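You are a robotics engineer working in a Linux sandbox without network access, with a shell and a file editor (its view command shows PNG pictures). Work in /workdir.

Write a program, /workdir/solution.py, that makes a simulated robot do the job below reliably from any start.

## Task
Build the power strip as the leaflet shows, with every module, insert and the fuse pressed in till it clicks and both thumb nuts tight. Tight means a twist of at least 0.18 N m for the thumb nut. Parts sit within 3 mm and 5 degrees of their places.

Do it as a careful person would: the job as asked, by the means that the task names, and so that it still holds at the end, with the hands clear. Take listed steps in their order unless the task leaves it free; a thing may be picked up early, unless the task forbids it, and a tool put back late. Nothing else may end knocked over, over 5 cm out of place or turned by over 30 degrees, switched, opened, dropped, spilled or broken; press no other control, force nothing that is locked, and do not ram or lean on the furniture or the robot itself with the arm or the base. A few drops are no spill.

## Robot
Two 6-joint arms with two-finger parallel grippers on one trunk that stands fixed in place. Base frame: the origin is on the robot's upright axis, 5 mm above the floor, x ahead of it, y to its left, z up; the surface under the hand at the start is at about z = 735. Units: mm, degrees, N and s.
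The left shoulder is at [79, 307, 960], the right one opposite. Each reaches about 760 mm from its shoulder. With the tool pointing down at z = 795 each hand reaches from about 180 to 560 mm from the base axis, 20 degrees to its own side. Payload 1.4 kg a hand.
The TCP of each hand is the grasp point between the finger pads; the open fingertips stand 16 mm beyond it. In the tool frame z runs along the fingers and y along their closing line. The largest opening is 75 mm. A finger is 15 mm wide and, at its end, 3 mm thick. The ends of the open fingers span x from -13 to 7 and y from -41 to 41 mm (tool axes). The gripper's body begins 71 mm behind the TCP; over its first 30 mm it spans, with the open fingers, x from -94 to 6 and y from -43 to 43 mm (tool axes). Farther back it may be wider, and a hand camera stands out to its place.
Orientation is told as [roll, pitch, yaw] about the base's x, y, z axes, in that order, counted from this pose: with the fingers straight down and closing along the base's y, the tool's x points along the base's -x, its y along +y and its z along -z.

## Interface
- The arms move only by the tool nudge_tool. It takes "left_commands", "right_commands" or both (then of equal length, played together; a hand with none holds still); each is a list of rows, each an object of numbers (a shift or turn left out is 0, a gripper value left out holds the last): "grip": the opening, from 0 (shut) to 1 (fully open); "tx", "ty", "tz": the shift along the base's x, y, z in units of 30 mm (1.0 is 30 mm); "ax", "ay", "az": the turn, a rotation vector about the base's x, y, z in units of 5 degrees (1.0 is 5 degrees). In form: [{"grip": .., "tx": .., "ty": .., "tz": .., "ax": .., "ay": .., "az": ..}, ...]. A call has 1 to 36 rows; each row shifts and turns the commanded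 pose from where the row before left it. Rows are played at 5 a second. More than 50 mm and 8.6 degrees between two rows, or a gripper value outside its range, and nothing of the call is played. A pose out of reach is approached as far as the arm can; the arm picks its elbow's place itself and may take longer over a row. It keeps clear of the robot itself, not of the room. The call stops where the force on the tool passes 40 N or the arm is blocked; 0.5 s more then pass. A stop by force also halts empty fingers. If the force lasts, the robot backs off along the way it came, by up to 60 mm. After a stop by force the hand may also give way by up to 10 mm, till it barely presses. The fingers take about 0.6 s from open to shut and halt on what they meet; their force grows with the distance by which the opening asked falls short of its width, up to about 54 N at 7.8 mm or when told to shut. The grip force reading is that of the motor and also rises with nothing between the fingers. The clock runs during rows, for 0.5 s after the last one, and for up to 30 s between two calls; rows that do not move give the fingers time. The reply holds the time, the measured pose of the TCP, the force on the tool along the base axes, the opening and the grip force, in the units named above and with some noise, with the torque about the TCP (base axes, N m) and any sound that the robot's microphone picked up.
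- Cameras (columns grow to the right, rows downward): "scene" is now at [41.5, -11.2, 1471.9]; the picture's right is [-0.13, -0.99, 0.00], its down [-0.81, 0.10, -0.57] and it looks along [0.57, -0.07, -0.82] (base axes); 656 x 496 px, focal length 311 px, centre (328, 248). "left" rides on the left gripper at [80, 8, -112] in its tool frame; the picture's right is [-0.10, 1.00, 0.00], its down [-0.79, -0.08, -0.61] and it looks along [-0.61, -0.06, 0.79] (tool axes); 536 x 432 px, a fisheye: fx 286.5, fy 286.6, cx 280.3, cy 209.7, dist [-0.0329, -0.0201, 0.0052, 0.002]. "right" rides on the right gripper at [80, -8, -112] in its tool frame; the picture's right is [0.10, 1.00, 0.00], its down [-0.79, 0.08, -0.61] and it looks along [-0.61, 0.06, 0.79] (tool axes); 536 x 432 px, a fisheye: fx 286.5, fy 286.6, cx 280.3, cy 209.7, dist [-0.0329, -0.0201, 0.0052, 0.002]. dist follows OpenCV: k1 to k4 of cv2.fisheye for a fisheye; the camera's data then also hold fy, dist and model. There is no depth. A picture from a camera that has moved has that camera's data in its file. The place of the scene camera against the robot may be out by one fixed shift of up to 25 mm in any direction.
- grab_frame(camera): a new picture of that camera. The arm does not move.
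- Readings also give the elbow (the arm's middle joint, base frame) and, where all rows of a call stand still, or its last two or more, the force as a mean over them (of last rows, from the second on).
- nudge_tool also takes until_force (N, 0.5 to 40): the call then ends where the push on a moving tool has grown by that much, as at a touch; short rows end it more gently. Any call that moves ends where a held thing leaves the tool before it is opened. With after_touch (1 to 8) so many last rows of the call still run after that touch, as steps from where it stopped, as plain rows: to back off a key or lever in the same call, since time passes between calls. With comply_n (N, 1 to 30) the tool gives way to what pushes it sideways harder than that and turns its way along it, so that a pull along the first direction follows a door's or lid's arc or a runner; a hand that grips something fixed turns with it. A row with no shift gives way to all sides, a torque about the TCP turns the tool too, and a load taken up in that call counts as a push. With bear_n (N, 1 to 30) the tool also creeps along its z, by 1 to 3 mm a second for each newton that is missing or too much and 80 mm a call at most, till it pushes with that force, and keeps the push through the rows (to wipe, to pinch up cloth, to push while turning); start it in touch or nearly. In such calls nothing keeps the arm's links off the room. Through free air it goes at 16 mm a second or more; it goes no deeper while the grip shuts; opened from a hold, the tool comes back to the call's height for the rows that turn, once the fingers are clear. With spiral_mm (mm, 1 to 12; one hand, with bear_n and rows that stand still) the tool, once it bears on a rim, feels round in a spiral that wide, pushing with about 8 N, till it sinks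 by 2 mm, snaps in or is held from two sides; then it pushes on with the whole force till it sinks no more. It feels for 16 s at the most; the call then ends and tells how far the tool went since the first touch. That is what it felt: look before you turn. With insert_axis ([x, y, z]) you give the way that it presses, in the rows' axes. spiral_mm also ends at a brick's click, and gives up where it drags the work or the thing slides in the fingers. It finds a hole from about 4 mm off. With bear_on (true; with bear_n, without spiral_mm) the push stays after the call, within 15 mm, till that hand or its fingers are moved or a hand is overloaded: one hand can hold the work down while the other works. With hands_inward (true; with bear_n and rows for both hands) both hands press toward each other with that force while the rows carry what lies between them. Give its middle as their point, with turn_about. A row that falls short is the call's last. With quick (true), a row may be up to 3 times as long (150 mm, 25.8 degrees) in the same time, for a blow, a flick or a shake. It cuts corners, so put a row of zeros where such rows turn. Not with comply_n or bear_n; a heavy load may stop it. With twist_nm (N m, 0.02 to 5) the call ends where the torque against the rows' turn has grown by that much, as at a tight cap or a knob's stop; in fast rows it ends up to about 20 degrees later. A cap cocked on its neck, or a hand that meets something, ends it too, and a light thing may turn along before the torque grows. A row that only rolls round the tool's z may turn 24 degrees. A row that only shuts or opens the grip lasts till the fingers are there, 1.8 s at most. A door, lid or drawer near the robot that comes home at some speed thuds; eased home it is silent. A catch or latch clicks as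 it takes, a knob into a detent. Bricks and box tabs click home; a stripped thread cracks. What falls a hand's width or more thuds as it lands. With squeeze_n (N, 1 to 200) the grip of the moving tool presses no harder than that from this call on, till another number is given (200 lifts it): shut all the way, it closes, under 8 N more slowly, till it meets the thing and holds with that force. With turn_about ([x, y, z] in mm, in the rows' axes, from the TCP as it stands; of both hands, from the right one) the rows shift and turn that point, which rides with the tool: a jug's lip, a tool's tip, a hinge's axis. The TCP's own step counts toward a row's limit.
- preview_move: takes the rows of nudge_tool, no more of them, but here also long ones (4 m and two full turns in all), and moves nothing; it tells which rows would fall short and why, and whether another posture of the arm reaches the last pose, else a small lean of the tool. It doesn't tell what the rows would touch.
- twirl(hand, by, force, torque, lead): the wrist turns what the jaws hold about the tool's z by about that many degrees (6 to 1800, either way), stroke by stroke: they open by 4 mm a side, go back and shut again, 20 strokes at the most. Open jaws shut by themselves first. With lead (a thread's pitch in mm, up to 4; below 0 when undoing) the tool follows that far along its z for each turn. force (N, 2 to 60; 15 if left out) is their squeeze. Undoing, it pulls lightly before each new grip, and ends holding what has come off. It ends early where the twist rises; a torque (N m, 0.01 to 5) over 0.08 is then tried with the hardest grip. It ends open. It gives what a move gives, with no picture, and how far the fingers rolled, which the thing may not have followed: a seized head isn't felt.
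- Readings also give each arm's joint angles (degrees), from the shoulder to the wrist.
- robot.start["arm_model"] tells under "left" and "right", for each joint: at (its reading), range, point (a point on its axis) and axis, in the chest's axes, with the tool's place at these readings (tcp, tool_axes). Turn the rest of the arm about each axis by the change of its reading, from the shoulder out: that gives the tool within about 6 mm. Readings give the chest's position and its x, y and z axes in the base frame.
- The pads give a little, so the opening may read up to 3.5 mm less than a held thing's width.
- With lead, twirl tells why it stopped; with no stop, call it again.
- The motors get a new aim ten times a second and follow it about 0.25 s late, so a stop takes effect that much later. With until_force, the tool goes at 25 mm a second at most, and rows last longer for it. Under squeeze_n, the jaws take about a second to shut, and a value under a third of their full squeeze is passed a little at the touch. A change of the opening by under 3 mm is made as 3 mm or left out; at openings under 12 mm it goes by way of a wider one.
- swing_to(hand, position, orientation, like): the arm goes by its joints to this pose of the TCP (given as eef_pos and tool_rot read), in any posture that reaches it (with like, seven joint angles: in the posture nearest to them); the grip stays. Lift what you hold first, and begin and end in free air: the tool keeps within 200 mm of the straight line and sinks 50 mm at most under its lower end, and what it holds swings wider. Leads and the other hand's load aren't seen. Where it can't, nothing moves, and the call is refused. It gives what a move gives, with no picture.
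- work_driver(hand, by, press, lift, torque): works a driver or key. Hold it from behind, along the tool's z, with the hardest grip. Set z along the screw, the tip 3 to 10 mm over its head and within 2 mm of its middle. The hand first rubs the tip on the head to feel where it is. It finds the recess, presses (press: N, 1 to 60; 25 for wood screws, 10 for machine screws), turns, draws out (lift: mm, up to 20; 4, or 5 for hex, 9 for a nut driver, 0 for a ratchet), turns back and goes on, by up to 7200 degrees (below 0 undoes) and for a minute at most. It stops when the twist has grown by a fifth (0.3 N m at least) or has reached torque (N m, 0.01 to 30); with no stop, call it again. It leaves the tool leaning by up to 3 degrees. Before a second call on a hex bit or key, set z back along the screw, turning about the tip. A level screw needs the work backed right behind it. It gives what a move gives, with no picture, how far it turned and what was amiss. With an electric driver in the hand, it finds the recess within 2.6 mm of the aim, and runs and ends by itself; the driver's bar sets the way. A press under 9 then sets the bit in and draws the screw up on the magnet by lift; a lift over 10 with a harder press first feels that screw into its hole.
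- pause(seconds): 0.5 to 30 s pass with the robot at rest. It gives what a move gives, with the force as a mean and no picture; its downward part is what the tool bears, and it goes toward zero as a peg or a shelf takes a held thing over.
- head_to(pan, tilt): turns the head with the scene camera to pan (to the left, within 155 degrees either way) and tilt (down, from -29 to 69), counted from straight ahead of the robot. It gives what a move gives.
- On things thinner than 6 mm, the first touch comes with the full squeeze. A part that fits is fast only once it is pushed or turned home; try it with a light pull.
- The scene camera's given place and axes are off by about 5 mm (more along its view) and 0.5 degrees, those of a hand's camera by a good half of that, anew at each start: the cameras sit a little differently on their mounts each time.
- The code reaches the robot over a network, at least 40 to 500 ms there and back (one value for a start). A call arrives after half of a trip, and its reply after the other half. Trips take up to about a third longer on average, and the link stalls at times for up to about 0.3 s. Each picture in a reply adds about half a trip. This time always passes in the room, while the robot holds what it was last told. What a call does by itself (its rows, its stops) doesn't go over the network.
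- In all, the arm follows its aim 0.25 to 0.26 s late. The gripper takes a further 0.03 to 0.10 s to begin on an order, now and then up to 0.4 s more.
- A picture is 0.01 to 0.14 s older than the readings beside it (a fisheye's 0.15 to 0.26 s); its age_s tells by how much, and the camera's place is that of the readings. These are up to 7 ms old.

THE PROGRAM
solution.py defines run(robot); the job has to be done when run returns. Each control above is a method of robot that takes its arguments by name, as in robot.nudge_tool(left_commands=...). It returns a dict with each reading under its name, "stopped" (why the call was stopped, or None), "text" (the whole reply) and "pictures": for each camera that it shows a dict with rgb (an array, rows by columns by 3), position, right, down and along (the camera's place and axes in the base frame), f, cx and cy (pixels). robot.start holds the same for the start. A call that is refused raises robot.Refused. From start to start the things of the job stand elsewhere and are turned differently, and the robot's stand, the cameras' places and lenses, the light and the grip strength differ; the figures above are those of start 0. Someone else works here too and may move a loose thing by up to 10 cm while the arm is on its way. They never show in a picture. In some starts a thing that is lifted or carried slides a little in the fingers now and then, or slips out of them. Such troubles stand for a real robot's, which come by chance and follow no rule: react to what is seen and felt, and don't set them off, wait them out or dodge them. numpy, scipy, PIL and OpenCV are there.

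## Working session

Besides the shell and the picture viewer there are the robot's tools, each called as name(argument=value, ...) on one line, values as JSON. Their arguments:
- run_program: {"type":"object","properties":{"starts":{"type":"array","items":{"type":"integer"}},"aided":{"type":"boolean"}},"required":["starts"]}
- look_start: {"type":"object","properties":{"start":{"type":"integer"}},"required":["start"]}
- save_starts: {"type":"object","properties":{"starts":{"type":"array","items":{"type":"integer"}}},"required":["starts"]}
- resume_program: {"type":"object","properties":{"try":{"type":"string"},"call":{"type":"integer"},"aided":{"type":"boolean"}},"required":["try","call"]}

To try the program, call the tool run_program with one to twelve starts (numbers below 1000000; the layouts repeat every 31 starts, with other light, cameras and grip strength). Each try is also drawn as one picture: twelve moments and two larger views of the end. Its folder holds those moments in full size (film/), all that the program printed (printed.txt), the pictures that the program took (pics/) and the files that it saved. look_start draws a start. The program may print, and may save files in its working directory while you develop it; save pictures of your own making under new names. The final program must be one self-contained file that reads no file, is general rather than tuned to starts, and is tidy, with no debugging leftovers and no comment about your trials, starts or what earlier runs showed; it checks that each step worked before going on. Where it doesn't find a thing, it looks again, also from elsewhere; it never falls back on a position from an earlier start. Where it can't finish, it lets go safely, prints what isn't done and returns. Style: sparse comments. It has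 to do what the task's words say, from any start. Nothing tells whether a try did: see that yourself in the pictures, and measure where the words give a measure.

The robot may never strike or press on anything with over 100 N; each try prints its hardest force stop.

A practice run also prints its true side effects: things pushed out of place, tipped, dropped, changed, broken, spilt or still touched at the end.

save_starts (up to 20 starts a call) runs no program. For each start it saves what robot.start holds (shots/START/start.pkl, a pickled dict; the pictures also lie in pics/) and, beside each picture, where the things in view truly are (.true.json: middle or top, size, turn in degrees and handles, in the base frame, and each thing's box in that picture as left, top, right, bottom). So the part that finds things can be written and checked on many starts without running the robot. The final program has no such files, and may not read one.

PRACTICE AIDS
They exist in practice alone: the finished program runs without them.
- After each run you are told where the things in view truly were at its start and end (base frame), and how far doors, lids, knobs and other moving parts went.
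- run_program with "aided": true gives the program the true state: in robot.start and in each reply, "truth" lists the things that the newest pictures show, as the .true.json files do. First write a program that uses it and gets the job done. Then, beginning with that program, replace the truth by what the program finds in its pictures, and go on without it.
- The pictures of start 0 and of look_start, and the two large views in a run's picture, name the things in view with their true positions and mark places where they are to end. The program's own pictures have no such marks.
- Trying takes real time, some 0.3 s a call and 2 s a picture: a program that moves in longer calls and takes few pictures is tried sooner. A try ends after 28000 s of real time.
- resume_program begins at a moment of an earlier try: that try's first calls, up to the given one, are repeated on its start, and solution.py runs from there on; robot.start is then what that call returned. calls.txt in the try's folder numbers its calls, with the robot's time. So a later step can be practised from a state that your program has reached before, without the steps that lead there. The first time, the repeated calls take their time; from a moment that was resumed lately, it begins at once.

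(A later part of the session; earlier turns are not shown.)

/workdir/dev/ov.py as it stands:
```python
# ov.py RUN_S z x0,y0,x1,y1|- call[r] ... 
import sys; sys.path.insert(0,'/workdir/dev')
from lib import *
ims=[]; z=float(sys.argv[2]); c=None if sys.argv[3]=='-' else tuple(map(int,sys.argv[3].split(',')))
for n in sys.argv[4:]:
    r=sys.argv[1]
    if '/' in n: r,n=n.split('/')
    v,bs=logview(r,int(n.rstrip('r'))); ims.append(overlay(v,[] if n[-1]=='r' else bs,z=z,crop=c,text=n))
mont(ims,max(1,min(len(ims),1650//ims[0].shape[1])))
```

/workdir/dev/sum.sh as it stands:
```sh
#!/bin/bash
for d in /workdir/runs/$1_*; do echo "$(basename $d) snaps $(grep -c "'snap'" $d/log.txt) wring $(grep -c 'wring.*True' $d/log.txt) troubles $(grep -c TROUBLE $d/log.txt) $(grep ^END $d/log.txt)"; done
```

run_program(starts=[166,167,168,169,170,171,172,174,175,176,177,178], aided=true)

```text
start 166: the program ran to its end; ended at 1927 s after 742 calls; force stops 0; side effects: none; picture: runs/060_start166/film.png
truly, at the start (base frame, mm): module channel middle [523.0, 68.0, 760.0], turned -92.0 degrees; end block middle [391.0, 360.0, 747.0], turned 110.0 degrees; end block middle [457.0, -189.0, 747.0], turned 97.0 degrees; strip cover middle [420.0, 76.0, 743.0], turned -99.0 degrees; fuse module middle [307.0, -179.0, 751.0], turned 111.0 degrees; mains module middle [353.0, 203.0, 751.0], turned -77.0 degrees; mains module middle [629.0, -236.0, 751.0], turned -64.0 degrees; mains module middle [666.0, -366.0, 751.0], turned -69.0 degrees; charger module middle [518.0, 453.0, 751.0], turned -118.0 degrees; data module middle [561.0, 335.0, 751.0], turned -3.0 degrees; data insert middle [599.0, 450.0, 740.0], turned -139.0 degrees; data insert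 middle [628.0, 308.0, 740.0], turned 32.0 degrees; fuse carrier middle [609.0, -41.0, 740.0], turned -29.0 degrees; thumb nut middle [322.0, -12.0, 740.0], turned 86.0 degrees; thumb nut middle [332.0, -98.0, 740.0], turned -137.0 degrees; fuse block middle [370.0, -270.0, 742.0], turned -97.0 degrees
truly, at the end (base frame, mm): module channel middle [522.0, 68.0, 760.0], turned -92.0 degrees; end block middle [517.0, -99.0, 754.0], turned -92.0 degrees; strip cover middle [522.0, 67.0, 764.0], turned -92.0 degrees; fuse module middle [526.0, 191.0, 757.0], turned 88.0 degrees; mains module middle [525.0, 142.0, 757.0], turned -92.0 degrees; mains module middle [523.0, 92.0, 757.0], turned -92.0 degrees; mains module middle [522.0, 43.0, 757.0], turned -92.0 degrees; charger module middle [520.0, -6.0, 757.0], turned 88.0 degrees; data module middle [518.0, -55.0, 757.0], turned -92.0 degrees; data insert middle [519.0, -44.0, 774.0], turned -92.0 degrees; data insert middle [518.0, -67.0, 774.0], turned -92.0 degrees; fuse carrier middle [526.0, 191.0, 771.0], turned -133.0 degrees; thumb nut middle [528.0, 234.0, 782.0], turned 44.0 degrees; thumb nut middle [517.0, -98.0, 782.0], turned 45.0 degrees; visiting cards middle [353.0, -470.0, 742.0], turned -1.0 degrees; welcome box left lid wing middle [312.0, -683.0, 734.0], turned to 0.0 degrees (shut 90.0, open 0.0)
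truly, parts that move: welcome box left lid wing turns from 90 (shut) to 0 (open) degrees: 0 at the start, 0 to 0 on the way, 0 at the end

start 167: the program ran to its end; ended at 2085 s after 799 calls; force stops 0; side effects: none; picture: runs/060_start167/film.png
truly, at the start (base frame, mm): module channel middle [468.0, -87.0, 774.0], turned -104.0 degrees; end block middle [517.0, 250.0, 761.0], turned -6.0 degrees; end block middle [315.0, -418.0, 761.0], turned 147.0 degrees; strip cover middle [245.0, -166.0, 756.0], turned -108.0 degrees; fuse module middle [585.0, -419.0, 764.0], turned 122.0 degrees; mains module middle [682.0, 137.0, 764.0], turned 133.0 degrees; mains module middle [329.0, -331.0, 764.0], turned -49.0 degrees; mains module middle [492.0, -427.0, 764.0], turned -161.0 degrees; charger module middle [500.0, 142.0, 764.0], turned -62.0 degrees; data module middle [430.0, 210.0, 764.0], turned 113.0 degrees; data insert middle [330.0, 161.0, 753.0], turned -129.0 degrees; data insert middle [579.0, 124.0, 753.0], turned 79.0 degrees; fuse carrier middle [217.0, -497.0, 754.0], turned 118.0 degrees; thumb nut middle [301.0, 107.0, 753.0], turned 86.0 degrees; thumb nut middle [376.0, 4.0, 753.0], turned -180.0 degrees; fuse block middle [248.0, -405.0, 756.0], turned -104.0 degrees
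truly, at the end (base frame, mm): module channel middle [467.0, -87.0, 774.0], turned -104.0 degrees; end block middle [427.0, -253.0, 767.0], turned 77.0 degrees; strip cover middle [467.0, -88.0, 777.0], turned -104.0 degrees; fuse module middle [497.0, 35.0, 770.0], turned -104.0 degrees; mains module middle [461.0, -112.0, 770.0], turned -104.0 degrees; mains module middle [473.0, -63.0, 770.0], turned 76.0 degrees; mains module middle [485.0, -14.0, 770.0], turned -104.0 degrees; charger module middle [449.0, -161.0, 770.0], turned 77.0 degrees; data module middle [438.0, -209.0, 770.0], turned -104.0 degrees; data insert middle [440.0, -198.0, 788.0], turned -104.0 degrees; data insert middle [435.0, -221.0, 788.0], turned -105.0 degrees; fuse carrier middle [497.0, 35.0, 785.0], turned -137.0 degrees; thumb nut middle [507.0, 77.0, 796.0], turned -136.0 degrees; thumb nut middle [427.0, -252.0, 796.0], turned 76.0 degrees; fuse block middle [248.0, -405.0, 756.0], turned -104.0 degrees; visiting cards middle [206.0, -600.0, 755.0], turned -8.0 degrees
data module: the data module isn't where it should be

start 168: the program ran to its end; ended at 2036 s after 824 calls; force stops 0; side effects: none; picture: runs/060_start168/film.png
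truly, at the start (base frame, mm): module channel middle [483.0, 43.0, 773.0], turned -89.0 degrees; end block middle [477.0, 405.0, 760.0], turned -130.0 degrees; end block middle [324.0, -56.0, 760.0], turned 27.0 degrees; strip cover middle [396.0, 39.0, 756.0], turned 88.0 degrees; fuse module middle [271.0, -303.0, 763.0], turned -84.0 degrees; mains module middle [281.0, 250.0, 763.0], turned 50.0 degrees; mains module middle [569.0, -434.0, 763.0], turned 79.0 degrees; mains module middle [319.0, -195.0, 763.0], turned -120.0 degrees; charger module middle [568.0, 148.0, 763.0], turned 111.0 degrees; data module middle [526.0, 305.0, 763.0], turned -131.0 degrees; data insert middle [453.0, 294.0, 753.0], turned -61.0 degrees; data insert middle [272.0, 89.0, 753.0], turned -98.0 degrees; fuse carrier middle [497.0, -201.0, 754.0], turned 134.0 degrees; thumb nut middle [330.0, -259.0, 753.0], turned 113.0 degrees; thumb nut middle [322.0, 44.0, 753.0], turned 34.0 degrees; fuse block middle [351.0, -320.0, 767.0], turned 91.0 degrees
truly, at the end (base frame, mm): module channel middle [482.0, 43.0, 773.0], turned -89.0 degrees; end block middle [485.0, -117.0, 766.0], turned -89.0 degrees; strip cover middle [482.0, 43.0, 776.0], turned 91.0 degrees; fuse module middle [480.0, 161.0, 769.0], turned -89.0 degrees; mains module middle [481.0, 114.0, 769.0], turned -89.0 degrees; mains module middle [482.0, 67.0, 769.0], turned 91.0 degrees; mains module middle [483.0, 19.0, 769.0], turned -89.0 degrees; charger module middle [484.0, -28.0, 769.0], turned 91.0 degrees; data module middle [484.0, -75.0, 769.0], turned -89.0 degrees; data insert middle [484.0, -64.0, 786.0], turned -89.0 degrees; data insert middle [485.0, -86.0, 786.0], turned -89.0 degrees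; fuse carrier middle [480.0, 161.0, 783.0], turned -116.0 degrees; thumb nut middle [485.0, -116.0, 793.0], turned 74.0 degrees; thumb nut middle [479.0, 202.0, 793.0], turned 43.0 degrees; visiting cards middle [361.0, -520.0, 755.0], turned 7.0 degrees; fuse block middle [351.0, -320.0, 767.0], turned 91.0 degrees
red module: the red module isn't where it should be

start 169: the program ran to its end; ended at 1738 s after 741 calls; force stops 0; side effects: none; picture: runs/060_start169/film.png
truly, at the start (base frame, mm): module channel middle [473.0, -47.0, 763.0], turned -90.0 degrees; end block middle [236.0, 289.0, 750.0], turned 77.0 degrees; end block middle [469.0, -456.0, 750.0], turned 54.0 degrees; strip cover middle [302.0, -32.0, 746.0], turned -94.0 degrees; fuse module middle [228.0, -292.0, 753.0], turned -103.0 degrees; mains module middle [277.0, 374.0, 753.0], turned 5.0 degrees; mains module middle [484.0, -330.0, 753.0], turned 21.0 degrees; mains module middle [218.0, -113.0, 753.0], turned -104.0 degrees; charger module middle [344.0, 238.0, 753.0], turned 3.0 degrees; data module middle [473.0, 189.0, 753.0], turned -96.0 degrees; data insert middle [383.0, -56.0, 743.0], turned -87.0 degrees; data insert middle [515.0, 319.0, 743.0], turned -60.0 degrees; fuse carrier middle [252.0, -468.0, 743.0], turned -52.0 degrees; thumb nut middle [424.0, 303.0, 743.0], turned -121.0 degrees; thumb nut middle [238.0, 32.0, 743.0], turned 172.0 degrees; fuse block middle [276.0, -374.0, 745.0], turned -95.0 degrees
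truly, at the end (base frame, mm): module channel middle [474.0, -47.0, 763.0], turned -90.0 degrees; end block middle [474.0, -207.0, 756.0], turned -90.0 degrees; strip cover middle [474.0, -47.0, 766.0], turned -90.0 degrees; fuse module middle [473.0, 71.0, 759.0], turned 90.0 degrees; mains module middle [474.0, 24.0, 759.0], turned -90.0 degrees; mains module middle [474.0, -23.0, 759.0], turned 90.0 degrees; mains module middle [474.0, -71.0, 759.0], turned 90.0 degrees; charger module middle [474.0, -118.0, 759.0], turned -90.0 degrees; data module middle [474.0, -165.0, 759.0], turned -90.0 degrees; data insert middle [474.0, -155.0, 776.0], turned -90.0 degrees; data insert middle [474.0, -176.0, 776.0], turned -90.0 degrees; fuse carrier middle [473.0, 71.0, 773.0], turned -86.0 degrees; thumb nut middle [473.0, 113.0, 783.0], turned 74.0 degrees; thumb nut middle [474.0, -207.0, 783.0], turned -39.0 degrees; visiting cards middle [264.0, -574.0, 745.0], turned 1.0 degrees; fuse block middle [276.0, -374.0, 745.0], turned -95.0 degrees
white module: the right arm stopped short: stopped in row 5 (right hand): the held thing left the tool; the commanded pose is now the measured one
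data module: the data module isn't where it should be
data module: the right arm stopped short: stopped in row 7 (right hand): the held thing left the tool; the commanded pose is now the measured one

start 170: the program ran to its end; ended at 1912 s after 768 calls; force stops 0; side effects: none; picture: runs/060_start170/film.png
truly, at the start (base frame, mm): module channel middle [481.0, 46.0, 767.0], turned -96.0 degrees; end block middle [416.0, 438.0, 755.0], turned -75.0 degrees; end block middle [425.0, -189.0, 755.0], turned 27.0 degrees; strip cover middle [364.0, -10.0, 750.0], turned -97.0 degrees; fuse module middle [273.0, -70.0, 758.0], turned 121.0 degrees; mains module middle [578.0, 59.0, 758.0], turned -117.0 degrees; mains module middle [403.0, -366.0, 758.0], turned 146.0 degrees; mains module middle [513.0, -214.0, 758.0], turned 154.0 degrees; charger module middle [613.0, 338.0, 758.0], turned -180.0 degrees; data module middle [326.0, 457.0, 758.0], turned 1.0 degrees; data insert middle [478.0, 394.0, 747.0], turned 154.0 degrees; data insert middle [414.0, 256.0, 747.0], turned 158.0 degrees; fuse carrier middle [563.0, -69.0, 748.0], turned -74.0 degrees; thumb nut middle [449.0, 301.0, 747.0], turned -123.0 degrees; thumb nut middle [247.0, -216.0, 747.0], turned 30.0 degrees; fuse block middle [319.0, -326.0, 750.0], turned -96.0 degrees
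truly, at the end (base frame, mm): module channel middle [481.0, 46.0, 767.0], turned -96.0 degrees; end block middle [463.0, -117.0, 761.0], turned 84.0 degrees; strip cover middle [481.0, 45.0, 771.0], turned -96.0 degrees; fuse module middle [494.0, 167.0, 764.0], turned 84.0 degrees; mains module middle [479.0, 22.0, 764.0], turned -96.0 degrees; mains module middle [484.0, 70.0, 764.0], turned -96.0 degrees; mains module middle [489.0, 118.0, 764.0], turned -97.0 degrees; charger module middle [473.0, -27.0, 764.0], turned 84.0 degrees; data module middle [468.0, -75.0, 764.0], turned -96.0 degrees; data insert middle [469.0, -64.0, 781.0], turned 84.0 degrees; data insert middle [467.0, -86.0, 781.0], turned -96.0 degrees; fuse carrier middle [494.0, 167.0, 778.0], turned 70.0 degrees; thumb nut middle [499.0, 209.0, 789.0], turned 120.0 degrees; thumb nut middle [463.0, -118.0, 789.0], turned -49.0 degrees; visiting cards middle [303.0, -526.0, 749.0], turned 0.0 degrees; fuse block middle [319.0, -326.0, 750.0], turned -96.0 degrees
fuse module: the fuse module isn't where it should be

start 171: the program ran to its end; ended at 2133 s after 816 calls; force stops 0; side effects: none; picture: runs/060_start171/film.png
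truly, at the start (base frame, mm): module channel middle [520.0, -46.0, 769.0], turned -104.0 degrees; end block middle [740.0, 342.0, 756.0], turned 78.0 degrees; end block middle [276.0, -214.0, 756.0], turned -33.0 degrees; strip cover middle [410.0, -8.0, 751.0], turned -104.0 degrees; fuse module middle [643.0, -375.0, 759.0], turned -179.0 degrees; mains module middle [548.0, 313.0, 759.0], turned 89.0 degrees; mains module middle [547.0, -385.0, 759.0], turned -58.0 degrees; mains module middle [302.0, -444.0, 759.0], turned 171.0 degrees; charger module middle [756.0, 200.0, 759.0], turned 172.0 degrees; data module middle [351.0, 151.0, 759.0], turned -97.0 degrees; data insert middle [655.0, 158.0, 748.0], turned -18.0 degrees; data insert middle [579.0, 210.0, 748.0], turned -36.0 degrees; fuse carrier middle [508.0, -495.0, 748.0], turned -172.0 degrees; thumb nut middle [522.0, 212.0, 748.0], turned -51.0 degrees; thumb nut middle [327.0, 28.0, 748.0], turned 72.0 degrees; fuse block middle [329.0, -349.0, 750.0], turned -102.0 degrees
truly, at the end (base frame, mm): module channel middle [512.0, -43.0, 769.0], turned -100.0 degrees; end block middle [480.0, -215.0, 762.0], turned -101.0 degrees; strip cover middle [512.0, -44.0, 773.0], turned -100.0 degrees; fuse module middle [536.0, 84.0, 765.0], turned -100.0 degrees; mains module middle [526.0, 33.0, 766.0], turned -100.0 degrees; mains module middle [517.0, -18.0, 765.0], turned 80.0 degrees; mains module middle [508.0, -69.0, 765.0], turned -101.0 degrees; charger module middle [498.0, -119.0, 766.0], turned -101.0 degrees; data module middle [489.0, -170.0, 765.0], turned -100.0 degrees; data insert middle [491.0, -159.0, 783.0], turned -100.0 degrees; data insert middle [487.0, -182.0, 783.0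], turned -100.0 degrees; fuse carrier middle [536.0, 84.0, 781.0], turned -119.0 degrees; thumb nut middle [481.0, -215.0, 792.0], turned -42.0 degrees; thumb nut middle [544.0, 128.0, 792.0], turned -105.0 degrees; visiting cards middle [294.0, -546.0, 767.0], turned -6.0 degrees; fuse block middle [329.0, -349.0, 750.0], turned -102.0 degrees

start 172: the program ran to its end; ended at 2206 s after 995 calls; force stops 0; side effects: none; picture: runs/060_start172/film.png
truly, at the start (base frame, mm): module channel middle [527.0, 267.0, 778.0], turned -74.0 degrees; end block middle [412.0, 562.0, 765.0], turned -108.0 degrees; end block middle [420.0, -83.0, 765.0], turned -13.0 degrees; strip cover middle [421.0, 278.0, 760.0], turned 104.0 degrees; fuse module middle [770.0, -110.0, 768.0], turned 16.0 degrees; mains module middle [400.0, 659.0, 768.0], turned -165.0 degrees; mains module middle [495.0, -214.0, 768.0], turned -63.0 degrees; mains module middle [683.0, 25.0, 768.0], turned 25.0 degrees; charger module middle [258.0, 597.0, 768.0], turned 145.0 degrees; data module middle [604.0, 373.0, 768.0], turned -87.0 degrees; data insert middle [475.0, 502.0, 757.0], turned -10.0 degrees; data insert middle [554.0, 511.0, 757.0], turned 6.0 degrees; fuse carrier middle [425.0, 17.0, 758.0], turned -85.0 degrees; thumb nut middle [287.0, 379.0, 757.0], turned -171.0 degrees; thumb nut middle [350.0, 298.0, 757.0], turned -133.0 degrees; fuse block middle [491.0, -109.0, 772.0], turned -76.0 degrees
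truly, at the end (base frame, mm): module channel middle [527.0, 267.0, 778.0], turned -74.0 degrees; end block middle [573.0, 104.0, 771.0], turned -74.0 degrees; strip cover middle [526.0, 267.0, 781.0], turned 106.0 degrees; fuse module middle [492.0, 388.0, 774.0], turned -74.0 degrees; mains module middle [533.0, 243.0, 775.0], turned 106.0 degrees; mains module middle [520.0, 291.0, 774.0], turned 106.0 degrees; mains module middle [506.0, 340.0, 774.0], turned -74.0 degrees; charger module middle [547.0, 195.0, 774.0], turned -74.0 degrees; data module middle [561.0, 146.0, 774.0], turned -74.0 degrees; data insert middle [558.0, 157.0, 792.0], turned -75.0 degrees; data insert middle [564.0, 135.0, 792.0], turned 106.0 degrees; fuse carrier middle [492.0, 388.0, 789.0], turned -85.0 degrees; thumb nut middle [573.0, 104.0, 800.0], turned -155.0 degrees; thumb nut middle [481.0, 431.0, 800.0], turned 29.0 degrees; visiting cards middle [543.0, -303.0, 759.0], turned 20.0 degrees; welcome box left lid wing middle [579.0, -516.0, 751.0], turned to 0.0 degrees (shut 90.0, open 0.0)
truly, parts that move: welcome box left lid wing turns from 90 (shut) to 0 (open) degrees: 0 at the start, 0 to 0 on the way, 0 at the end
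fuse module: the left arm stopped short: stopped in row 7 (left hand): the held thing left the tool; the commanded pose is now the measured one
fuse module: the left arm stopped short: stopped in row 6 (left hand): the held thing left the tool; the commanded pose is now the measured one
red module: the left arm stopped short: stopped in row 5 (left hand): the held thing left the tool; the commanded pose is now the measured one
white module: the white module isn't where it should be

start 174: the program ran to its end; ended at 1924 s after 648 calls; force stops 0; side effects: none; picture: runs/060_start174/film.png
truly, at the start (base frame, mm): module channel middle [501.0, 73.0, 768.0], turned -84.0 degrees; end block middle [437.0, 388.0, 755.0], turned -64.0 degrees; end block middle [350.0, -150.0, 755.0], turned 110.0 degrees; strip cover middle [386.0, 138.0, 750.0], turned 92.0 degrees; fuse module middle [309.0, -53.0, 758.0], turned 131.0 degrees; mains module middle [507.0, 398.0, 758.0], turned 0.0 degrees; mains module middle [447.0, -393.0, 758.0], turned 104.0 degrees; mains module middle [593.0, -248.0, 758.0], turned -58.0 degrees; charger module middle [556.0, 245.0, 758.0], turned -85.0 degrees; data module middle [481.0, 482.0, 758.0], turned 63.0 degrees; data insert middle [343.0, 422.0, 747.0], turned 137.0 degrees; data insert middle [281.0, 132.0, 747.0], turned -77.0 degrees; fuse carrier middle [510.0, -175.0, 748.0], turned -78.0 degrees; thumb nut middle [279.0, 285.0, 748.0], turned 89.0 degrees; thumb nut middle [588.0, -37.0, 748.0], turned 178.0 degrees; fuse block middle [398.0, -299.0, 750.0], turned -84.0 degrees
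truly, at the end (base frame, mm): module channel middle [500.0, 73.0, 768.0], turned -85.0 degrees; end block middle [515.0, -92.0, 761.0], turned -85.0 degrees; strip cover middle [500.0, 72.0, 771.0], turned 95.0 degrees; fuse module middle [488.0, 194.0, 764.0], turned 95.0 degrees; mains module middle [493.0, 146.0, 764.0], turned -85.0 degrees; mains module middle [497.0, 97.0, 764.0], turned -85.0 degrees; mains module middle [502.0, 48.0, 764.0], turned 95.0 degrees; charger module middle [507.0, 0.0, 764.0], turned -85.0 degrees; data module middle [511.0, -49.0, 764.0], turned -85.0 degrees; data insert middle [510.0, -38.0, 781.0], turned -85.0 degrees; data insert middle [512.0, -60.0, 781.0], turned -86.0 degrees; fuse carrier middle [488.0, 194.0, 779.0], turned -114.0 degrees; thumb nut middle [484.0, 237.0, 789.0], turned -95.0 degrees; thumb nut middle [515.0, -92.0, 789.0], turned 29.0 degrees; visiting cards middle [424.0, -498.0, 750.0], turned 12.0 degrees; fuse block middle [398.0, -299.0, 750.0], turned -84.0 degrees

start 175: the program ran to its end; ended at 2072 s after 877 calls; force stops 0; side effects: none; picture: runs/060_start175/film.png
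truly, at the start (base frame, mm): module channel middle [495.0, -53.0, 759.0], turned 82.0 degrees; end block middle [684.0, 296.0, 747.0], turned 70.0 degrees; end block middle [285.0, -138.0, 747.0], turned 150.0 degrees; strip cover middle [395.0, 18.0, 742.0], turned -102.0 degrees; fuse module middle [405.0, -496.0, 750.0], turned -54.0 degrees; mains module middle [552.0, 387.0, 750.0], turned 93.0 degrees; mains module middle [675.0, -390.0, 750.0], turned -81.0 degrees; mains module middle [394.0, -296.0, 750.0], turned -123.0 degrees; charger module middle [561.0, 219.0, 750.0], turned -176.0 degrees; data module middle [344.0, 161.0, 750.0], turned -39.0 degrees; data insert middle [496.0, 193.0, 740.0], turned -6.0 degrees; data insert middle [465.0, 356.0, 740.0], turned -6.0 degrees; fuse carrier middle [252.0, -288.0, 740.0], turned 104.0 degrees; thumb nut middle [362.0, -184.0, 740.0], turned -46.0 degrees; thumb nut middle [337.0, 30.0, 740.0], turned 66.0 degrees; fuse block middle [316.0, -375.0, 753.0], turned -102.0 degrees
truly, at the end (base frame, mm): module channel middle [495.0, -53.0, 759.0], turned 82.0 degrees; end block middle [516.0, 100.0, 752.0], turned 82.0 degrees; end block middle [474.0, -206.0, 752.0], turned 82.0 degrees; strip cover middle [495.0, -54.0, 762.0], turned -98.0 degrees; fuse module middle [479.0, -167.0, 755.0], turned 82.0 degrees; mains module middle [498.0, -31.0, 755.0], turned -98.0 degrees; mains module middle [491.0, -76.0, 755.0], turned 82.0 degrees; mains module middle [485.0, -121.0, 755.0], turned -98.0 degrees; charger module middle [504.0, 15.0, 755.0], turned 82.0 degrees; data module middle [510.0, 60.0, 755.0], turned 82.0 degrees; data insert middle [512.0, 71.0, 771.0], turned 81.0 degrees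; fuse carrier middle [479.0, -167.0, 770.0], turned 122.0 degrees; thumb nut middle [516.0, 100.0, 779.0], turned 170.0 degrees; thumb nut middle [473.0, -206.0, 779.0], turned -64.0 degrees; visiting cards middle [279.0, -572.0, 743.0], turned -6.0 degrees; fuse block middle [316.0, -375.0, 753.0], turned -102.0 degrees
charger: the charger isn't where it should be

start 176: the program ran to its end; ended at 2454 s after 1078 calls; force stops 0; side effects: none; picture: runs/060_start176/film.png
truly, at the start (base frame, mm): module channel middle [489.0, 98.0, 762.0], turned 95.0 degrees; end block middle [291.0, 515.0, 750.0], turned 69.0 degrees; end block middle [320.0, -188.0, 750.0], turned -139.0 degrees; strip cover middle [367.0, 61.0, 746.0], turned -82.0 degrees; fuse module middle [504.0, -184.0, 753.0], turned -2.0 degrees; mains module middle [265.0, 355.0, 753.0], turned -78.0 degrees; mains module middle [315.0, -54.0, 753.0], turned 115.0 degrees; mains module middle [441.0, -322.0, 753.0], turned 176.0 degrees; charger module middle [301.0, 286.0, 753.0], turned 175.0 degrees; data module middle [412.0, 339.0, 753.0], turned 144.0 degrees; data insert middle [357.0, 415.0, 743.0], turned -99.0 degrees; data insert middle [519.0, 526.0, 743.0], turned 164.0 degrees; fuse carrier middle [520.0, -267.0, 744.0], turned 23.0 degrees; thumb nut middle [480.0, 342.0, 743.0], turned 11.0 degrees; thumb nut middle [387.0, -178.0, 743.0], turned 179.0 degrees; fuse block middle [356.0, -262.0, 745.0], turned -81.0 degrees
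truly, at the end (base frame, mm): module channel middle [499.0, 127.0, 762.0], turned 89.0 degrees; end block middle [498.0, -29.0, 756.0], turned 89.0 degrees; strip cover middle [500.0, 127.0, 765.0], turned -91.0 degrees; fuse module middle [498.0, 11.0, 759.0], turned 89.0 degrees; mains module middle [500.0, 150.0, 759.0], turned 89.0 degrees; mains module middle [499.0, 104.0, 759.0], turned 89.0 degrees; mains module middle [499.0, 57.0, 759.0], turned -91.0 degrees; charger module middle [500.0, 196.0, 759.0], turned 89.0 degrees; data module middle [501.0, 243.0, 759.0], turned 89.0 degrees; data insert middle [501.0, 232.0, 776.0], turned 89.0 degrees; data insert middle [501.0, 254.0, 775.0], turned 90.0 degrees; fuse carrier middle [498.0, 11.0, 772.0], turned -104.0 degrees; thumb nut middle [501.0, 283.0, 783.0], turned -42.0 degrees; thumb nut middle [498.0, -29.0, 783.0], turned -34.0 degrees; visiting cards middle [391.0, -459.0, 746.0], turned -165.0 degrees; fuse block middle [356.0, -262.0, 745.0], turned -81.0 degrees
white module: the left arm stopped short: stopped in row 11 (left hand): the held thing left the tool; the commanded pose is now the measured one
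nut: the left arm stopped short: stopped in row 1 (left hand): the held thing left the tool; the commanded pose is now the measured one

start 177: the program ran to its end; ended at 2027 s after 882 calls; force stops 0; side effects: none; picture: runs/060_start177/film.png
truly, at the start (base frame, mm): module channel middle [482.0, 122.0, 777.0], turned -92.0 degrees; end block middle [272.0, 253.0, 763.0], turned -129.0 degrees; end block middle [320.0, -156.0, 763.0], turned 38.0 degrees; strip cover middle [352.0, 116.0, 758.0], turned -94.0 degrees; fuse module middle [580.0, -142.0, 766.0], turned -176.0 degrees; mains module middle [337.0, 555.0, 766.0], turned 97.0 degrees; mains module middle [446.0, -196.0, 766.0], turned 157.0 degrees; mains module middle [617.0, -262.0, 766.0], turned -145.0 degrees; charger module middle [570.0, 494.0, 766.0], turned -131.0 degrees; data module middle [413.0, 399.0, 766.0], turned 77.0 degrees; data insert middle [287.0, 394.0, 755.0], turned -75.0 degrees; data insert middle [414.0, 265.0, 755.0], turned 89.0 degrees; fuse carrier middle [563.0, -67.0, 756.0], turned -39.0 degrees; thumb nut middle [347.0, 373.0, 755.0], turned 119.0 degrees; thumb nut middle [454.0, -116.0, 755.0], turned 52.0 degrees; visiting cards middle [332.0, -434.0, 757.0], turned 4.0 degrees
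truly, at the end (base frame, mm): module channel middle [481.0, 123.0, 777.0], turned -91.0 degrees; end block middle [478.0, -50.0, 770.0], turned 89.0 degrees; strip cover middle [481.0, 123.0, 780.0], turned -91.0 degrees; fuse module middle [483.0, 250.0, 773.0], turned 89.0 degrees; mains module middle [482.0, 199.0, 773.0], turned -91.0 degrees; mains module middle [481.0, 148.0, 773.0], turned 89.0 degrees; mains module middle [480.0, 97.0, 773.0], turned -91.0 degrees; charger module middle [480.0, 46.0, 773.0], turned 89.0 degrees; data module middle [479.0, -5.0, 773.0], turned -91.0 degrees; data insert middle [479.0, 7.0, 791.0], turned 89.0 degrees; data insert middle [478.0, -17.0, 791.0], turned -91.0 degrees; fuse carrier middle [483.0, 250.0, 788.0], turned 75.0 degrees; thumb nut middle [484.0, 295.0, 799.0], turned -33.0 degrees; thumb nut middle [478.0, -50.0, 799.0], turned -71.0 degrees; visiting cards middle [332.0, -434.0, 757.0], turned 4.0 degrees; welcome box lid flap middle [414.0, -559.0, 749.0], turned to 0.0 degrees (shut 90.0, open 0.0)
truly, parts that move: welcome box lid flap turns from 90 (shut) to 0 (open) degrees: 0 at the start, 0 to 0 on the way, 0 at the end

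start 178: the program ran to its end; ended at 2147 s after 888 calls; force stops 0; side effects: none; picture: runs/060_start178/film.png
truly, at the start (base frame, mm): module channel middle [542.0, -154.0, 768.0], turned -101.0 degrees; end block middle [704.0, 269.0, 756.0], turned 62.0 degrees; end block middle [411.0, -563.0, 756.0], turned 157.0 degrees; strip cover middle [437.0, -13.0, 751.0], turned 73.0 degrees; fuse module middle [609.0, -328.0, 759.0], turned 56.0 degrees; mains module middle [588.0, 176.0, 759.0], turned -171.0 degrees; mains module middle [478.0, -459.0, 759.0], turned 35.0 degrees; mains module middle [680.0, -420.0, 759.0], turned 86.0 degrees; charger module middle [408.0, 225.0, 759.0], turned -137.0 degrees; data module middle [479.0, 341.0, 759.0], turned -15.0 degrees; data insert middle [366.0, 94.0, 748.0], turned 77.0 degrees; data insert middle [582.0, 71.0, 748.0], turned -177.0 degrees; fuse carrier middle [339.0, -279.0, 749.0], turned -78.0 degrees; thumb nut middle [509.0, 255.0, 748.0], turned -137.0 degrees; thumb nut middle [346.0, 9.0, 748.0], turned -75.0 degrees; fuse block middle [352.0, -454.0, 751.0], turned -100.0 degrees
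truly, at the end (base frame, mm): module channel middle [535.0, -152.0, 768.0], turned -99.0 degrees; end block middle [509.0, -311.0, 762.0], turned -99.0 degrees; strip cover middle [535.0, -152.0, 771.0], turned 81.0 degrees; fuse module middle [554.0, -34.0, 765.0], turned 81.0 degrees; mains module middle [531.0, -176.0, 765.0], turned -99.0 degrees; mains module middle [538.0, -128.0, 765.0], turned 80.0 degrees; mains module middle [546.0, -81.0, 765.0], turned -99.0 degrees; charger module middle [523.0, -223.0, 765.0], turned -99.0 degrees; data module middle [516.0, -270.0, 765.0], turned -100.0 degrees; data insert middle [518.0, -259.0, 781.0], turned -100.0 degrees; data insert middle [514.0, -281.0, 781.0], turned -100.0 degrees; fuse carrier middle [554.0, -34.0, 779.0], turned 130.0 degrees; thumb nut middle [509.0, -311.0, 789.0], turned -104.0 degrees; thumb nut middle [560.0, 7.0, 789.0], turned -179.0 degrees; fuse block middle [352.0, -454.0, 751.0], turned -100.0 degrees; visiting cards middle [323.0, -652.0, 752.0], turned -4.0 degrees
```

```bash
cd /workdir && export OMP_NUM_THREADS=1; dev/sum.sh 060; python3 dev/lg.py 060_176 | cut -c1-900
```

```text
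060_start166 snaps 9 wring 3 troubles 0 END 742 2902s undone []
060_start167 snaps 9 wring 3 troubles 2 END 799 3135s undone []
060_start168 snaps 9 wring 3 troubles 1 END 824 2999s undone []
060_start169 snaps 9 wring 3 troubles 3 END 741 2483s undone []
060_start170 snaps 9 wring 3 troubles 1 END 768 2902s undone []
060_start171 snaps 9 wring 3 troubles 0 END 816 3399s undone []
060_start172 snaps 9 wring 3 troubles 4 END 995 3479s undone []
060_start174 snaps 9 wring 3 troubles 0 END 648 2889s undone []
060_start175 snaps 9 wring 3 troubles 1 END 877 3702s undone []
060_start176 snaps 9 wring 3 troubles 4 END 1078 4407s undone []
060_start177 snaps 9 wring 3 troubles 1 END 882 3089s undone []
060_start178 snaps 9 wring 3 troubles 0 END 888 3713s undone []
 @6 cha .86 131 [3.4 .4 2.9] @6 lea .89 183 [4.2 .9 -15.4] @13 cha .92 895 [5.2 -6.5 2.7] @33 cha .95 701 [-11.7 4 -3.7] @36 cha .95 921 [-1.6 .3 -2.7] 56 seek cover 59 seek fuse 64 seek white 72 seek red 74 seek end block survey table 734 scale 968 missing []
== 82 survey 239s
82 take fuse right at [504 -185 734] w 43.6 lean 18 -> 18 [500 -17.8 739] final 6.8 s1[-.1 .2 .7] gap 42.9 [.6 .4 .2] s2[-.6 .4 -1.9] 96L[-.2 -.9 11.8] F10[.7 -.6 4.5] *snap* F13[1.3 .3 -1.2] 102 admit (0) 0 [.4 .2 1.8] 1
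== 102 fuse 281s
102 take white left at [262 353 734] w 43.5 lean 12 -> 12 [495 29.1 739] final 6.6 @107 whi .92 131 [-2.9 2.4 .5] s1[-.4 -.9 -.1] gap 42.4 [-.7 -.3 -.3]
TROUBLE 113 the left arm stopped short: stopped in row 11 (left hand): the held thing left the tool 113 recover 120 seek white
128 take white right at [441 -324 734] w 43.5 lean 24 -> 24 [495 28.9 740] final 7.8 s1[1.2 -.2 -.1] gap 42.6 [1.4 -.5 .2] s2[-1.2 .2 -1.9] 143L[-.1 -.6 11.9] F10[1.7 .4 6.4] *snap* F13[2.1 .2 -.7] 149 admit (0) 0 [-.2 .6 1.3] 0
== 149 white 408s
149 take red left at [313 -55 734] w 43.5 lean 6 -> 6 [491 74.6 740] final 5.9 s2[-.1 0 .6] gap 42.4 [-.7 -.9 0] s2[-.5 -.7 -.8] 166L[-.4 .1 11.7] F10[-.2 .5 4.2] *snap* F13[-1.3 1.7 -.4] 172 admit (0) 0 [.6 .4 1.3] 0
== 172 red 453s
172 take white left at [313 411 769] w 45.5 lean 54 -> -36 [470 437 756] stage 30.6 @175 whi .94 62 [.7 -.2 2.9] s2[.3 .6 1] gap 44.7 [-.4 0 .2] s1[-1.1 .5 -2.5] @189 cha .60 52 BAD @189 whi .92 33 [-.8 -3.1 .1]
189 take white left at [470 436 756] w 45.4 lean 48 -> -42 [470 420 734] stage 16.1 s3[-2 0 -.6] gap 44.7 [-1.3 -.9 0] s1[.6 1.9 -1.5]
206 take white left at [471 418 734] w 43.5 lean 0 -> 0 [487 120 740] final 5.6 s1[-.6 .5 -.3] gap 42.4 [-.3 -.4 -.2] s2[.8 .1 -1.2] 219L[.6 .5 10.7] F10[0 1.1 4.3] F13[.3 .9 2.2] *snap* F16[2.7 -.2 -.8] 226 admit (0) 0 [-.3 .1 1.3] 0
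== 226 white 606s
226 take charger left at [300 284 734] w 43.5 lean 6 -> 6 [483 167 740] final 6 s1[-1 -.8 .3] gap 42.4 [-1.6 -.4 -.3] s2[-1.1 1 -.5] 239L[.3 -.4 11.2] F10[.9 -1 5] F13[1.6 -.7 3.8] *snap* F16[1.3 -.8 -.6] 246 admit (0) 0 [-.3 .1 1.4] 0
== 246 charger 658s
246 take data left at [411 338 734] w 43.5 lean 0 -> 0 [479 213 740] final 5.7 s1[-.5 -.2 -.5] gap 42.9 [-1 -1.8 -.1] s2[-1.9 -1.3 .3] 260L[.5 -.1 6.4] F13[-.3 -.2 3] *snap* F16[-.7 .1 -1.5] 266 admit (0) 0 [.6 .8 1.4] 0
== 266 data 710s
266 take end block right at [318 -189 734] w 43.5 lean -12 -> -12 [502 -58.3 740] final 7.4 s1[-.1 .4 .8] gap 42.6 [.2 0 .1] s2[-.3 .4 -.1] 286L[1.1 -.3 .7] 290 gauge (0) -.5 290 admit (1) 0 [.2 1.4 1.5] 0
== 290 end block 773s
290 take end block left at [289 516 734] w 43.5 lean 0 -> 0 [475 253 739] final 7 s1[-.3 -.5 -.4] gap 42.6 [-.6 -.6 -.1] s2[-.1 .2 -1.2] 310L[.1 1.2 12.3] F3[.3 .9 .9] 315 gauge (0) -.6 315 admit (1) 0 [-.1 1.2 1.7] 0
== 315 end block 864s
319 take fuse right at [525 -253 739] w 16.9 lean 33 -> -48 [499 -18.6 764] final 9.5 s2[-.5 -.1 .4] gap 15.9 [.2 -.7 -.2] @329 fus .56 12 BAD s2[-2 -1.1 -2.3] 335L[0 .1 12.5] F7[0 .5 5.6] 340 gauge (0) 2.8 340 admit (1) 0 [.3 .2 7.9] 1 340 fingertips (0) .6 right 8 @342 fus .73 37 346L[0 -1.7 6.7] F7[.4 -2.7 5.9] F10[.6 -3.2 5.2] F13[.9 -1.6 4.5] *snap* F16[.6 -1.4 1] 351 admit (0) 0 [-.1 .7 1] 0
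== 352 fuse 954s @356 blu .81 54 [-4.7 14 24]
356 take blue insert left at [373 424 741] w 16 lean 0 -> 0 [483 433 741] stage 17.5 s2[-.8 .5 .2] gap 15.3 [-.1 .2 0] s1[-2.2 -.2 -.6] @373 cha .73 205
373 take blue insert left at [482 433 741] w 16 lean 54 -> -36 [479 202 764] final 12.1 @375 cha .68 73 s2[-1 -.8 -1.1] gap 15.3 [-1.5 0 .1] s2[-.6 -1 .2] 387L[.7 -.7 15.5] F5[-.9 .3 7.1] 392 gauge (0) -.1 392 admit (1) 0 [.4 .4 2.8] 0 392 fingertips (0) .1 left 0 398L[.5 .9 2.2] F7[-.1 1 2.4] F10[-.1 1.6 1.7] *snap* F13[.7 .7 .7] 402 admit (0) 0 [.5 -.1 1.9] 0
== 403 blue insert 1111s @405 cha .61 142 [.2 -.1 .4]
405 take yellow insert left at [505 530 741] w 16 lean 12 -> 12 [383 296 741] stage 18.7 @408 cha .53 66 BAD s3[.4 .8 -.9] gap 15.3 [-.1 -.9 .1] s1[-1 -.4 -.2]
423 take yellow insert left at [380 295 741] w 16 lean 48 -> -42.1 [477 224 764] final 12.3 s1[-.5 -.1 -.2] gap 15.1 [-.4 -.3 -.2] @431 dat .72 26 s2[-1.2 -.7 -1.5] 436L[0 .7 16] F5[.8 .5 16.1] 440L[.8 -.1 15.8] F5[.8 .1 15.7] 444L[-.1 -.5 15.8] F5[2 -.8 15.8] 448L[-.4 2.4 16.4] F5[-1.7 2.4 16.8] 453L[-2.7 -.1 7.2] 457 gauge (0) 2.5 457 admit (1) 0 [.3 .1 2.8] 0 457 fingertips (0) .5 left 8 463L[-.1 1.9 1.7] F7[-1.7 2.8 1.5] F10[-.1 2.5 1.2] *snap* F13[.4 1.6 .1] 467 admit (0) 0 [-.4 -.3 1.8] 0
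== 468 yellow insert 1334s
468 take cover left at [367 59.3 734] w 50.2 lean 0 -> 0 [489 98.1 753] final 6.9 @470 cov .84 225 [-.9 -3.4 2] s1[-.9 .1 -.3] gap 49.4 [-.4 0 -.4] s2[-1.5 0 -1.6] 482L[.1 .5 7.3] F3[.9 1.8 -.4] 487 gauge (0) -.3 487 admit (1) 0 [.1 0 1.3] 0
== 487 cover 1389s
487 take nut right at [386 -179 733] w 24.1 lean -6 -> -6 [502 -56.9 779] final 5.6 s1[-.8 .6 0] gap 23.4 [-1.3 -1.9 -.2] s2[.1 .8 -.2] 502L[.1 -.3 7] 506 gauge (0) 9 506 admit (1) 9 [.1 -.3 -1] 0 506 stroke (0) right 232 8 s1[-.4 -.1 -1.3] t8 s1[-.4 .6 1.9] t2 s1[-.7 .4 -1.6] t2 s1[-1.1 -.6 -.5] t6 s1[-.1 -.3 -.8] t7 s1[-.7 .7 .3] t4 s1[.8 1.3 .6] t4 s1[.1 -.8 .1] t4 s1[.3 .1 .6] t8 s1[.8 .2 -.1] t5 s1[-1.1 -.5 -1.1] t7 s1[.1 -.2 .8] t13 s1[-.5 -.7 -.9] t16 s1[.1 .3 .7] 596 wring (4) True idle 4 now 36 turns 8.1
== 599 nut 2016s
599 take nut left at [479 342 733] w 24.1 lean -6 -> -6 [475 253 779] final 5.5 s2[.4 .2 1] gap 22.9 [0 .2 .1] s2[-1.8 -.1 -1] 616L[.5 0 6.3] 620 gauge (0) 8.6 620 admit (1) 8.6 [.7 .4 -.4] 0 620 stroke (0) left 150 8 s1[-.6 .7 .5] t5 s2[1.6 1.6 -.7] t2 s2[1.3 2.3 -3.5] t10 s2[-1.2 -3.2 7.8] t1 s2[-21 -8.2 4.6] t3 s2[-21.4 -8.6 2.2] t4 s2[-.7 -.6 2.7]
TROUBLE 671 the left arm stopped short: stopped in row 4 (left hand): the held thing left the tool t4 s2[12 7.3 2.7] 715 wring (39) False idle 3.5 now 3 turns 2.8 s2[-5.1 -1.5 .1] t4 @726 cha .85 917 [3.6 .5 1.1] s2[23.2 6.5 -4.3] t8 s2[-10.1 -2.6 4.3] t5 s2[-17.1 -6.1 2.4] t6 @748 cha .84 965 [1.6 4.7 3.7] s2[22.9 7.5 7.5] t5 s2[-19 -1.8 3.1] t5 s2[7.6 -6.1 1.9] t5 @770 cha .79 833 [13.9 14.7 14.5] s2[-22.4 -9.3 2.1]
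TROUBLE 775 the left arm stopped short: stopped in row 4 (left hand): the held thing left the tool t-1 s2[30.9 23.5 -7.2] 819 wring (39) False idle 4 now 1 turns 6.3  t13 @828 cha .85 979 [3.3 -1.4 -.3] s2[12.1 10.2 -6.1]
TROUBLE 832 the left arm stopped short: stopped in row 1 (left hand): the held thing left the tool 832 recover @839 cha .94 284 [-6.5 -4.8 3.4] 839 stroke (0) left 120 24 s2[-.9 -.2 9.5] t6 s2[1 2.8 -1.4] t-2 s2[1.5 1.9 1.3] t-2 s1[.9 .8 .6] t8 s2[-2.3 -2 8.4] t4 s2[-1.6 2.1 -3.1] t5 s2[.5 1.9 -2.8] t0 s2[.7 .9 -.4] 925 wring (31) False idle 4 now 5 turns 9.3 s1[1.2 1.5 -.1] 960 wring (31) False idle 4 now 4 turns 9.6 s1[-.2 .5 -.5] 996 wring (31) False idle 4 now 4 turns 9.9 s1[1.3 .9 .6] 1031 wring (31) False idle 4 now 30 turns 10.2 s1[-.5 1.1 .4] 1040 wring (5) True idle 4 now 37 turns 10.6
== 1043 nut 4188s 1043 stroke (0) right 172 24 s2[-1.3 2.1 -1.9] 1073 wring (23) True idle 4 now 59 turns 8.8
== 1076 end 4405s END 1078 4407s undone []
```

```bash
cd /workdir && export OMP_NUM_THREADS=1; cat dev/mv.py; python3 dev/mv.py 60_176 621 664 | cut -c1-190
```

```text
import sys; sys.path.insert(0,'/workdir/dev')
from lib import *
M=pickle.load(open(rundir(sys.argv[1])+'/moves.pkl','rb'))
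for n,side,fn,q0,q,aim,F,T,gap in M:
    if int(sys.argv[2])<=n<=int(sys.argv[3]): print(n,fn[:6],np.round(q,1),'lag',np.round(aim-q,2),np.round(F).astype(int),*([T,gap] if len(sys.argv)>4 else []))
621 cross [ -5.5  38.   84.   50.   -4.9 -33.1] lag [-0.01  1.11  0.51 -0.35 -0.14  0.58] [0 0 1]
623 glide [ -5.5  40.5  86.6  45.6  -5.2 -32.6] lag [-0.14  0.66  0.57 -0.62 -0.14  0.47] [1 0 0]
624 settle [ -5.6  42.2  88.6  41.8  -5.  -32.5] lag [-0.31  0.99  0.23 -0.34 -0.44 -0.42] [0 1 2]
625 spin [ -5.7  42.5  88.8  41.4  -5.1 -32.5] lag [-0.18  0.64  0.03  0.01 -0.32 -0.38] [0 0 0]
626 spin [ -9.2  40.7  92.   48.8   6.7 105.9] lag [-0.02 -0.26  0.63  1.16  0.32  0.49] [2 0 1]
627 relax [ -9.2  40.7  92.   48.6   6.7 105.8] lag [ 0.02 -0.01 -0.02  0.16  0.07  0.03] [-1  0  0]
628 tighte [ -9.2  40.8  92.   48.7   6.7 105.9] lag [-0.03 -0.07  0.06  0.13  0.07 -0.02] [0 0 0]
629 tighte [ -6.1  42.3  88.7  46.4  -3.1 -31.8] lag [ 0.77 -0.74  0.15 -4.21 -2.31 -1.  ] [-3 -2  2]
630 settle [ -5.9  41.5  87.8  43.3  -5.1 -32.4] lag [-0.08  1.83  0.9  -1.89 -0.41 -0.58] [-2  1  4]
631 settle [ -5.7  42.5  88.2  41.6  -5.7 -32.7] lag [-0.15  1.08  0.67 -0.72  0.17 -0.34] [0 1 1]
632 spin [ -5.8  42.9  88.3  41.4  -5.6 -32.7] lag [-0.1   0.71  0.55 -0.52  0.08 -0.36] [1 2 5]
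633 spin [ -9.2  41.2  91.3  49.3   7.  105.6] lag [-0.03 -0.77  1.34  0.62  0.11  0.74] [2 0 2]
634 relax [ -9.1  41.2  91.3  49.2   6.9 105.6] lag [-0.12 -0.04  0.    0.15  0.07 -0.01] [-1 -1  1]
635 tighte [ -9.1  41.2  91.2  49.2   6.9 105.5] lag [-0.03 -0.01  0.06  0.08  0.07  0.09] [2 0 0]
636 tighte [ -6.1  41.8  89.1  45.8  -3.3 -32. ] lag [ 0.78 -0.32 -0.28 -3.64 -2.07 -0.81] [-2 -2  2]
637 settle [ -5.8  41.7  87.6  43.8  -4.6 -32.4] lag [-0.04  1.9   1.37 -2.88 -0.69 -0.54] [ 1  1 10]
638 settle [ -5.5  42.8  88.6  41.   -5.4 -32.5] lag [-0.24  1.06  0.67 -0.81 -0.04 -0.53] [-1  0  1]
639 spin [ -5.6  42.7  88.8  40.7  -5.3 -32.6] lag [-0.19  1.15  0.46 -0.51 -0.13 -0.4 ] [0 1 5]
640 spin [ -9.1  40.7  92.2  48.4   7.1 106. ] lag [-0.13 -0.26  0.49  1.5  -0.04  0.41] [2 0 2]
641 relax [ -9.1  40.7  92.1  48.3   7.1 106. ] lag [ 0.01 -0.02  0.06  0.18  0.04 -0.07] [-1  0  1]
642 tighte [ -9.1  40.7  92.1  48.2   7.1 106.1] lag [ 0.03  0.    0.03  0.26  0.02 -0.14] [1 0 0]
643 tighte [ -6.1  42.   88.9  45.9  -3.2 -31.8] lag [ 0.76 -0.51 -0.08 -3.67 -2.22 -1.03] [-1 -1  2]
645 settle [ -5.5  42.1  87.   44.1  -4.5 -32. ] lag [-0.12  1.87  1.7  -3.41 -0.84 -0.47] [ 1  1 11]
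646 settle [ -5.6  42.1  87.   43.7  -4.7 -32.1] lag [-0.02  2.05  2.   -3.81 -0.86 -0.42] [ 0  1 12]
647 spin [ -5.5  42.8  88.5  41.1  -5.1 -32.4] lag [-0.07  1.29  0.5  -1.21 -0.46 -0.11] [-2  1  3]
648 spin [ -9.   41.   91.5  48.8   6.8 106.4] lag [ 0.01 -0.37  0.68  1.44  0.21  0.57] [3 0 1]
649 relax [ -9.   41.1  91.4  48.6   6.7 106.5] lag [-0.01 -0.1   0.09  0.22  0.04 -0.09] [0 0 0]
650 tighte [ -8.9  41.1  91.5  48.6   6.7 106.4] lag [-0.07 -0.11  0.08  0.24  0.04 -0.04] [ 1  0 -1]
651 tighte [ -5.9  42.4  88.2  46.3  -3.  -31.5] lag [ 0.83 -0.64  0.07 -3.87 -2.33 -0.82] [-2 -2  2]
652 settle [ -5.7  42.3  87.9  46.3  -3.  -31.7] lag [ 0.18  2.07  1.47 -7.13 -2.68 -0.76] [-2  0 13]
653 settle [ -5.7  42.3  87.9  46.2  -3.3 -31.7] lag [ 0.36  2.21  1.45 -8.72 -3.21 -0.88] [-2  0 14]
654 spin [ -5.7  43.2  88.1  43.   -4.7 -32. ] lag [ 0.39  1.29  1.29 -5.45 -1.81 -0.57] [-2  0  9]
655 spin [ -8.6  41.1  91.5  48.2   5.3 106.4] lag [-0.36 -1.3   0.27  1.98  1.35  0.55] [ 4  1 -3]
656 relax [ -8.5  41.1  91.6  47.8   5.2 106.4] lag [-0.07 -0.04 -0.11  0.39  0.14 -0.05] [ 0  0 -1]
657 tighte [ -8.6  41.1  91.6  47.8   5.2 106.4] lag [-0.05 -0.06 -0.1   0.41  0.14 -0.03] [1 0 0]
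658 tighte [ -5.9  42.4  88.3  46.1  -3.1 -31.4] lag [ 0.85 -0.6  -0.04 -3.71 -2.28 -0.91] [-1 -2  2]
659 settle [ -5.8  42.5  88.   45.8  -3.4 -31.5] lag [ 0.66  2.08  1.34 -9.98 -3.82 -1.19] [-2  0 14]
660 settle [ -5.7  42.5  88.1  45.6  -3.4 -31.6] lag [  0.84   2.19   1.18 -11.36  -4.55  -1.36] [-5 -1 14]
661 spin [ -6.   42.3  88.9  44.4  -3.4 -32.6] lag [  1.12   2.31   0.46 -10.18  -4.54  -0.3 ] [-6 -3 12]
662 spin [ -8.8  40.9  91.2  51.8   5.8 106. ] lag [-0.21 -1.07  0.53 -1.68  0.91  0.98] [ 1  0 -1]
663 relax [ -8.8  40.8  91.6  51.8   5.6 106.1] lag [ 0.05  0.11 -0.36  0.08  0.16 -0.16] [ 0 -1  0]
664 tighte [ -8.7  40.7  91.5  55.5   4.6 105.7] lag [-0.03  0.13 -0.32 -3.69  1.16  0.22] [-2  1  1]
```

```bash
cd /workdir && export OMP_NUM_THREADS=1; ls runs/060_start176/film | tr '\n' ' '; ls runs/060_start176/v | sort -n | tail -22 | tr '\n' ' '; python3 dev/mv.py 60_176 626 630 1 | cut -c1-190; python3 dev/ov.py 60_176 1 - 622 644 666 726 748 837
```

```text
00_0s.png 01_60s.png 02_129s.png 03_222s.png 04_362s.png 05_583s.png 06_892s.png 07_1105s.png 08_1376s.png 09_1701s.png 10_2033s.png 11_2454s.png 508.pkl 528.pkl 547.pkl 566.pkl 585.pkl 604.pkl 611.pkl 615.pkl 620.pkl 622.pkl 644.pkl 666.pkl 726.pkl 748.pkl 770.pkl 828.pkl 839.pkl 841.pkl 864.pkl 885.pkl 964.pkl 1047.pkl 626 spin [ -9.2  40.7  92.   48.8   6.7 105.9] lag [-0.02 -0.26  0.63  1.16  0.32  0.49] [2 0 1] [-0.06, 0.06, 0.05] 23.7
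627 relax [ -9.2  40.7  92.   48.6   6.7 105.8] lag [ 0.02 -0.01 -0.02  0.16  0.07  0.03] [-1  0  0] [0.0, 0.12, -0.03] 23.7
628 tighte [ -9.2  40.8  92.   48.7   6.7 105.9] lag [-0.03 -0.07  0.06  0.13  0.07 -0.02] [0 0 0] [0.0, 0.0, 0.0] 34.6
629 tighte [ -6.1  42.3  88.7  46.4  -3.1 -31.8] lag [ 0.77 -0.74  0.15 -4.21 -2.31 -1.  ] [-3 -2  2] [-0.07, -0.08, -0.13] 34.6
630 settle [ -5.9  41.5  87.8  43.3  -5.1 -32.4] lag [-0.08  1.83  0.9  -1.89 -0.41 -0.58] [-2  1  4] [-0.05, 0.03, -0.02] 34.6Traceback (most recent call last):
  File "/workdir/dev/ov.py", line 8, in <module>
    v,bs=logview(r,int(n.rstrip('r'))); ims.append(overlay(v,[] if n[-1]=='r' else bs,z=z,crop=c,text=n))
         ~~~~~~~^^^^^^^^^^^^^^^^^^^^^^
  File "/workdir/dev/lib.py", line 43, in logview
    D=pickle.load(open(f'{rundir(run)}/v/{n}.pkl','rb')); D['pic']['rgb']=cv2.imdecode(D['pic']['rgb'],1); v=View(D['pic']); bs=[]
                  ~~~~^^^^^^^^^^^^^^^^^^^^^^^^^^^^^^^^^
FileNotFoundError: [Errno 2] No such file or directory: '/workdir/runs/060_start176/v/837.pkl'
```

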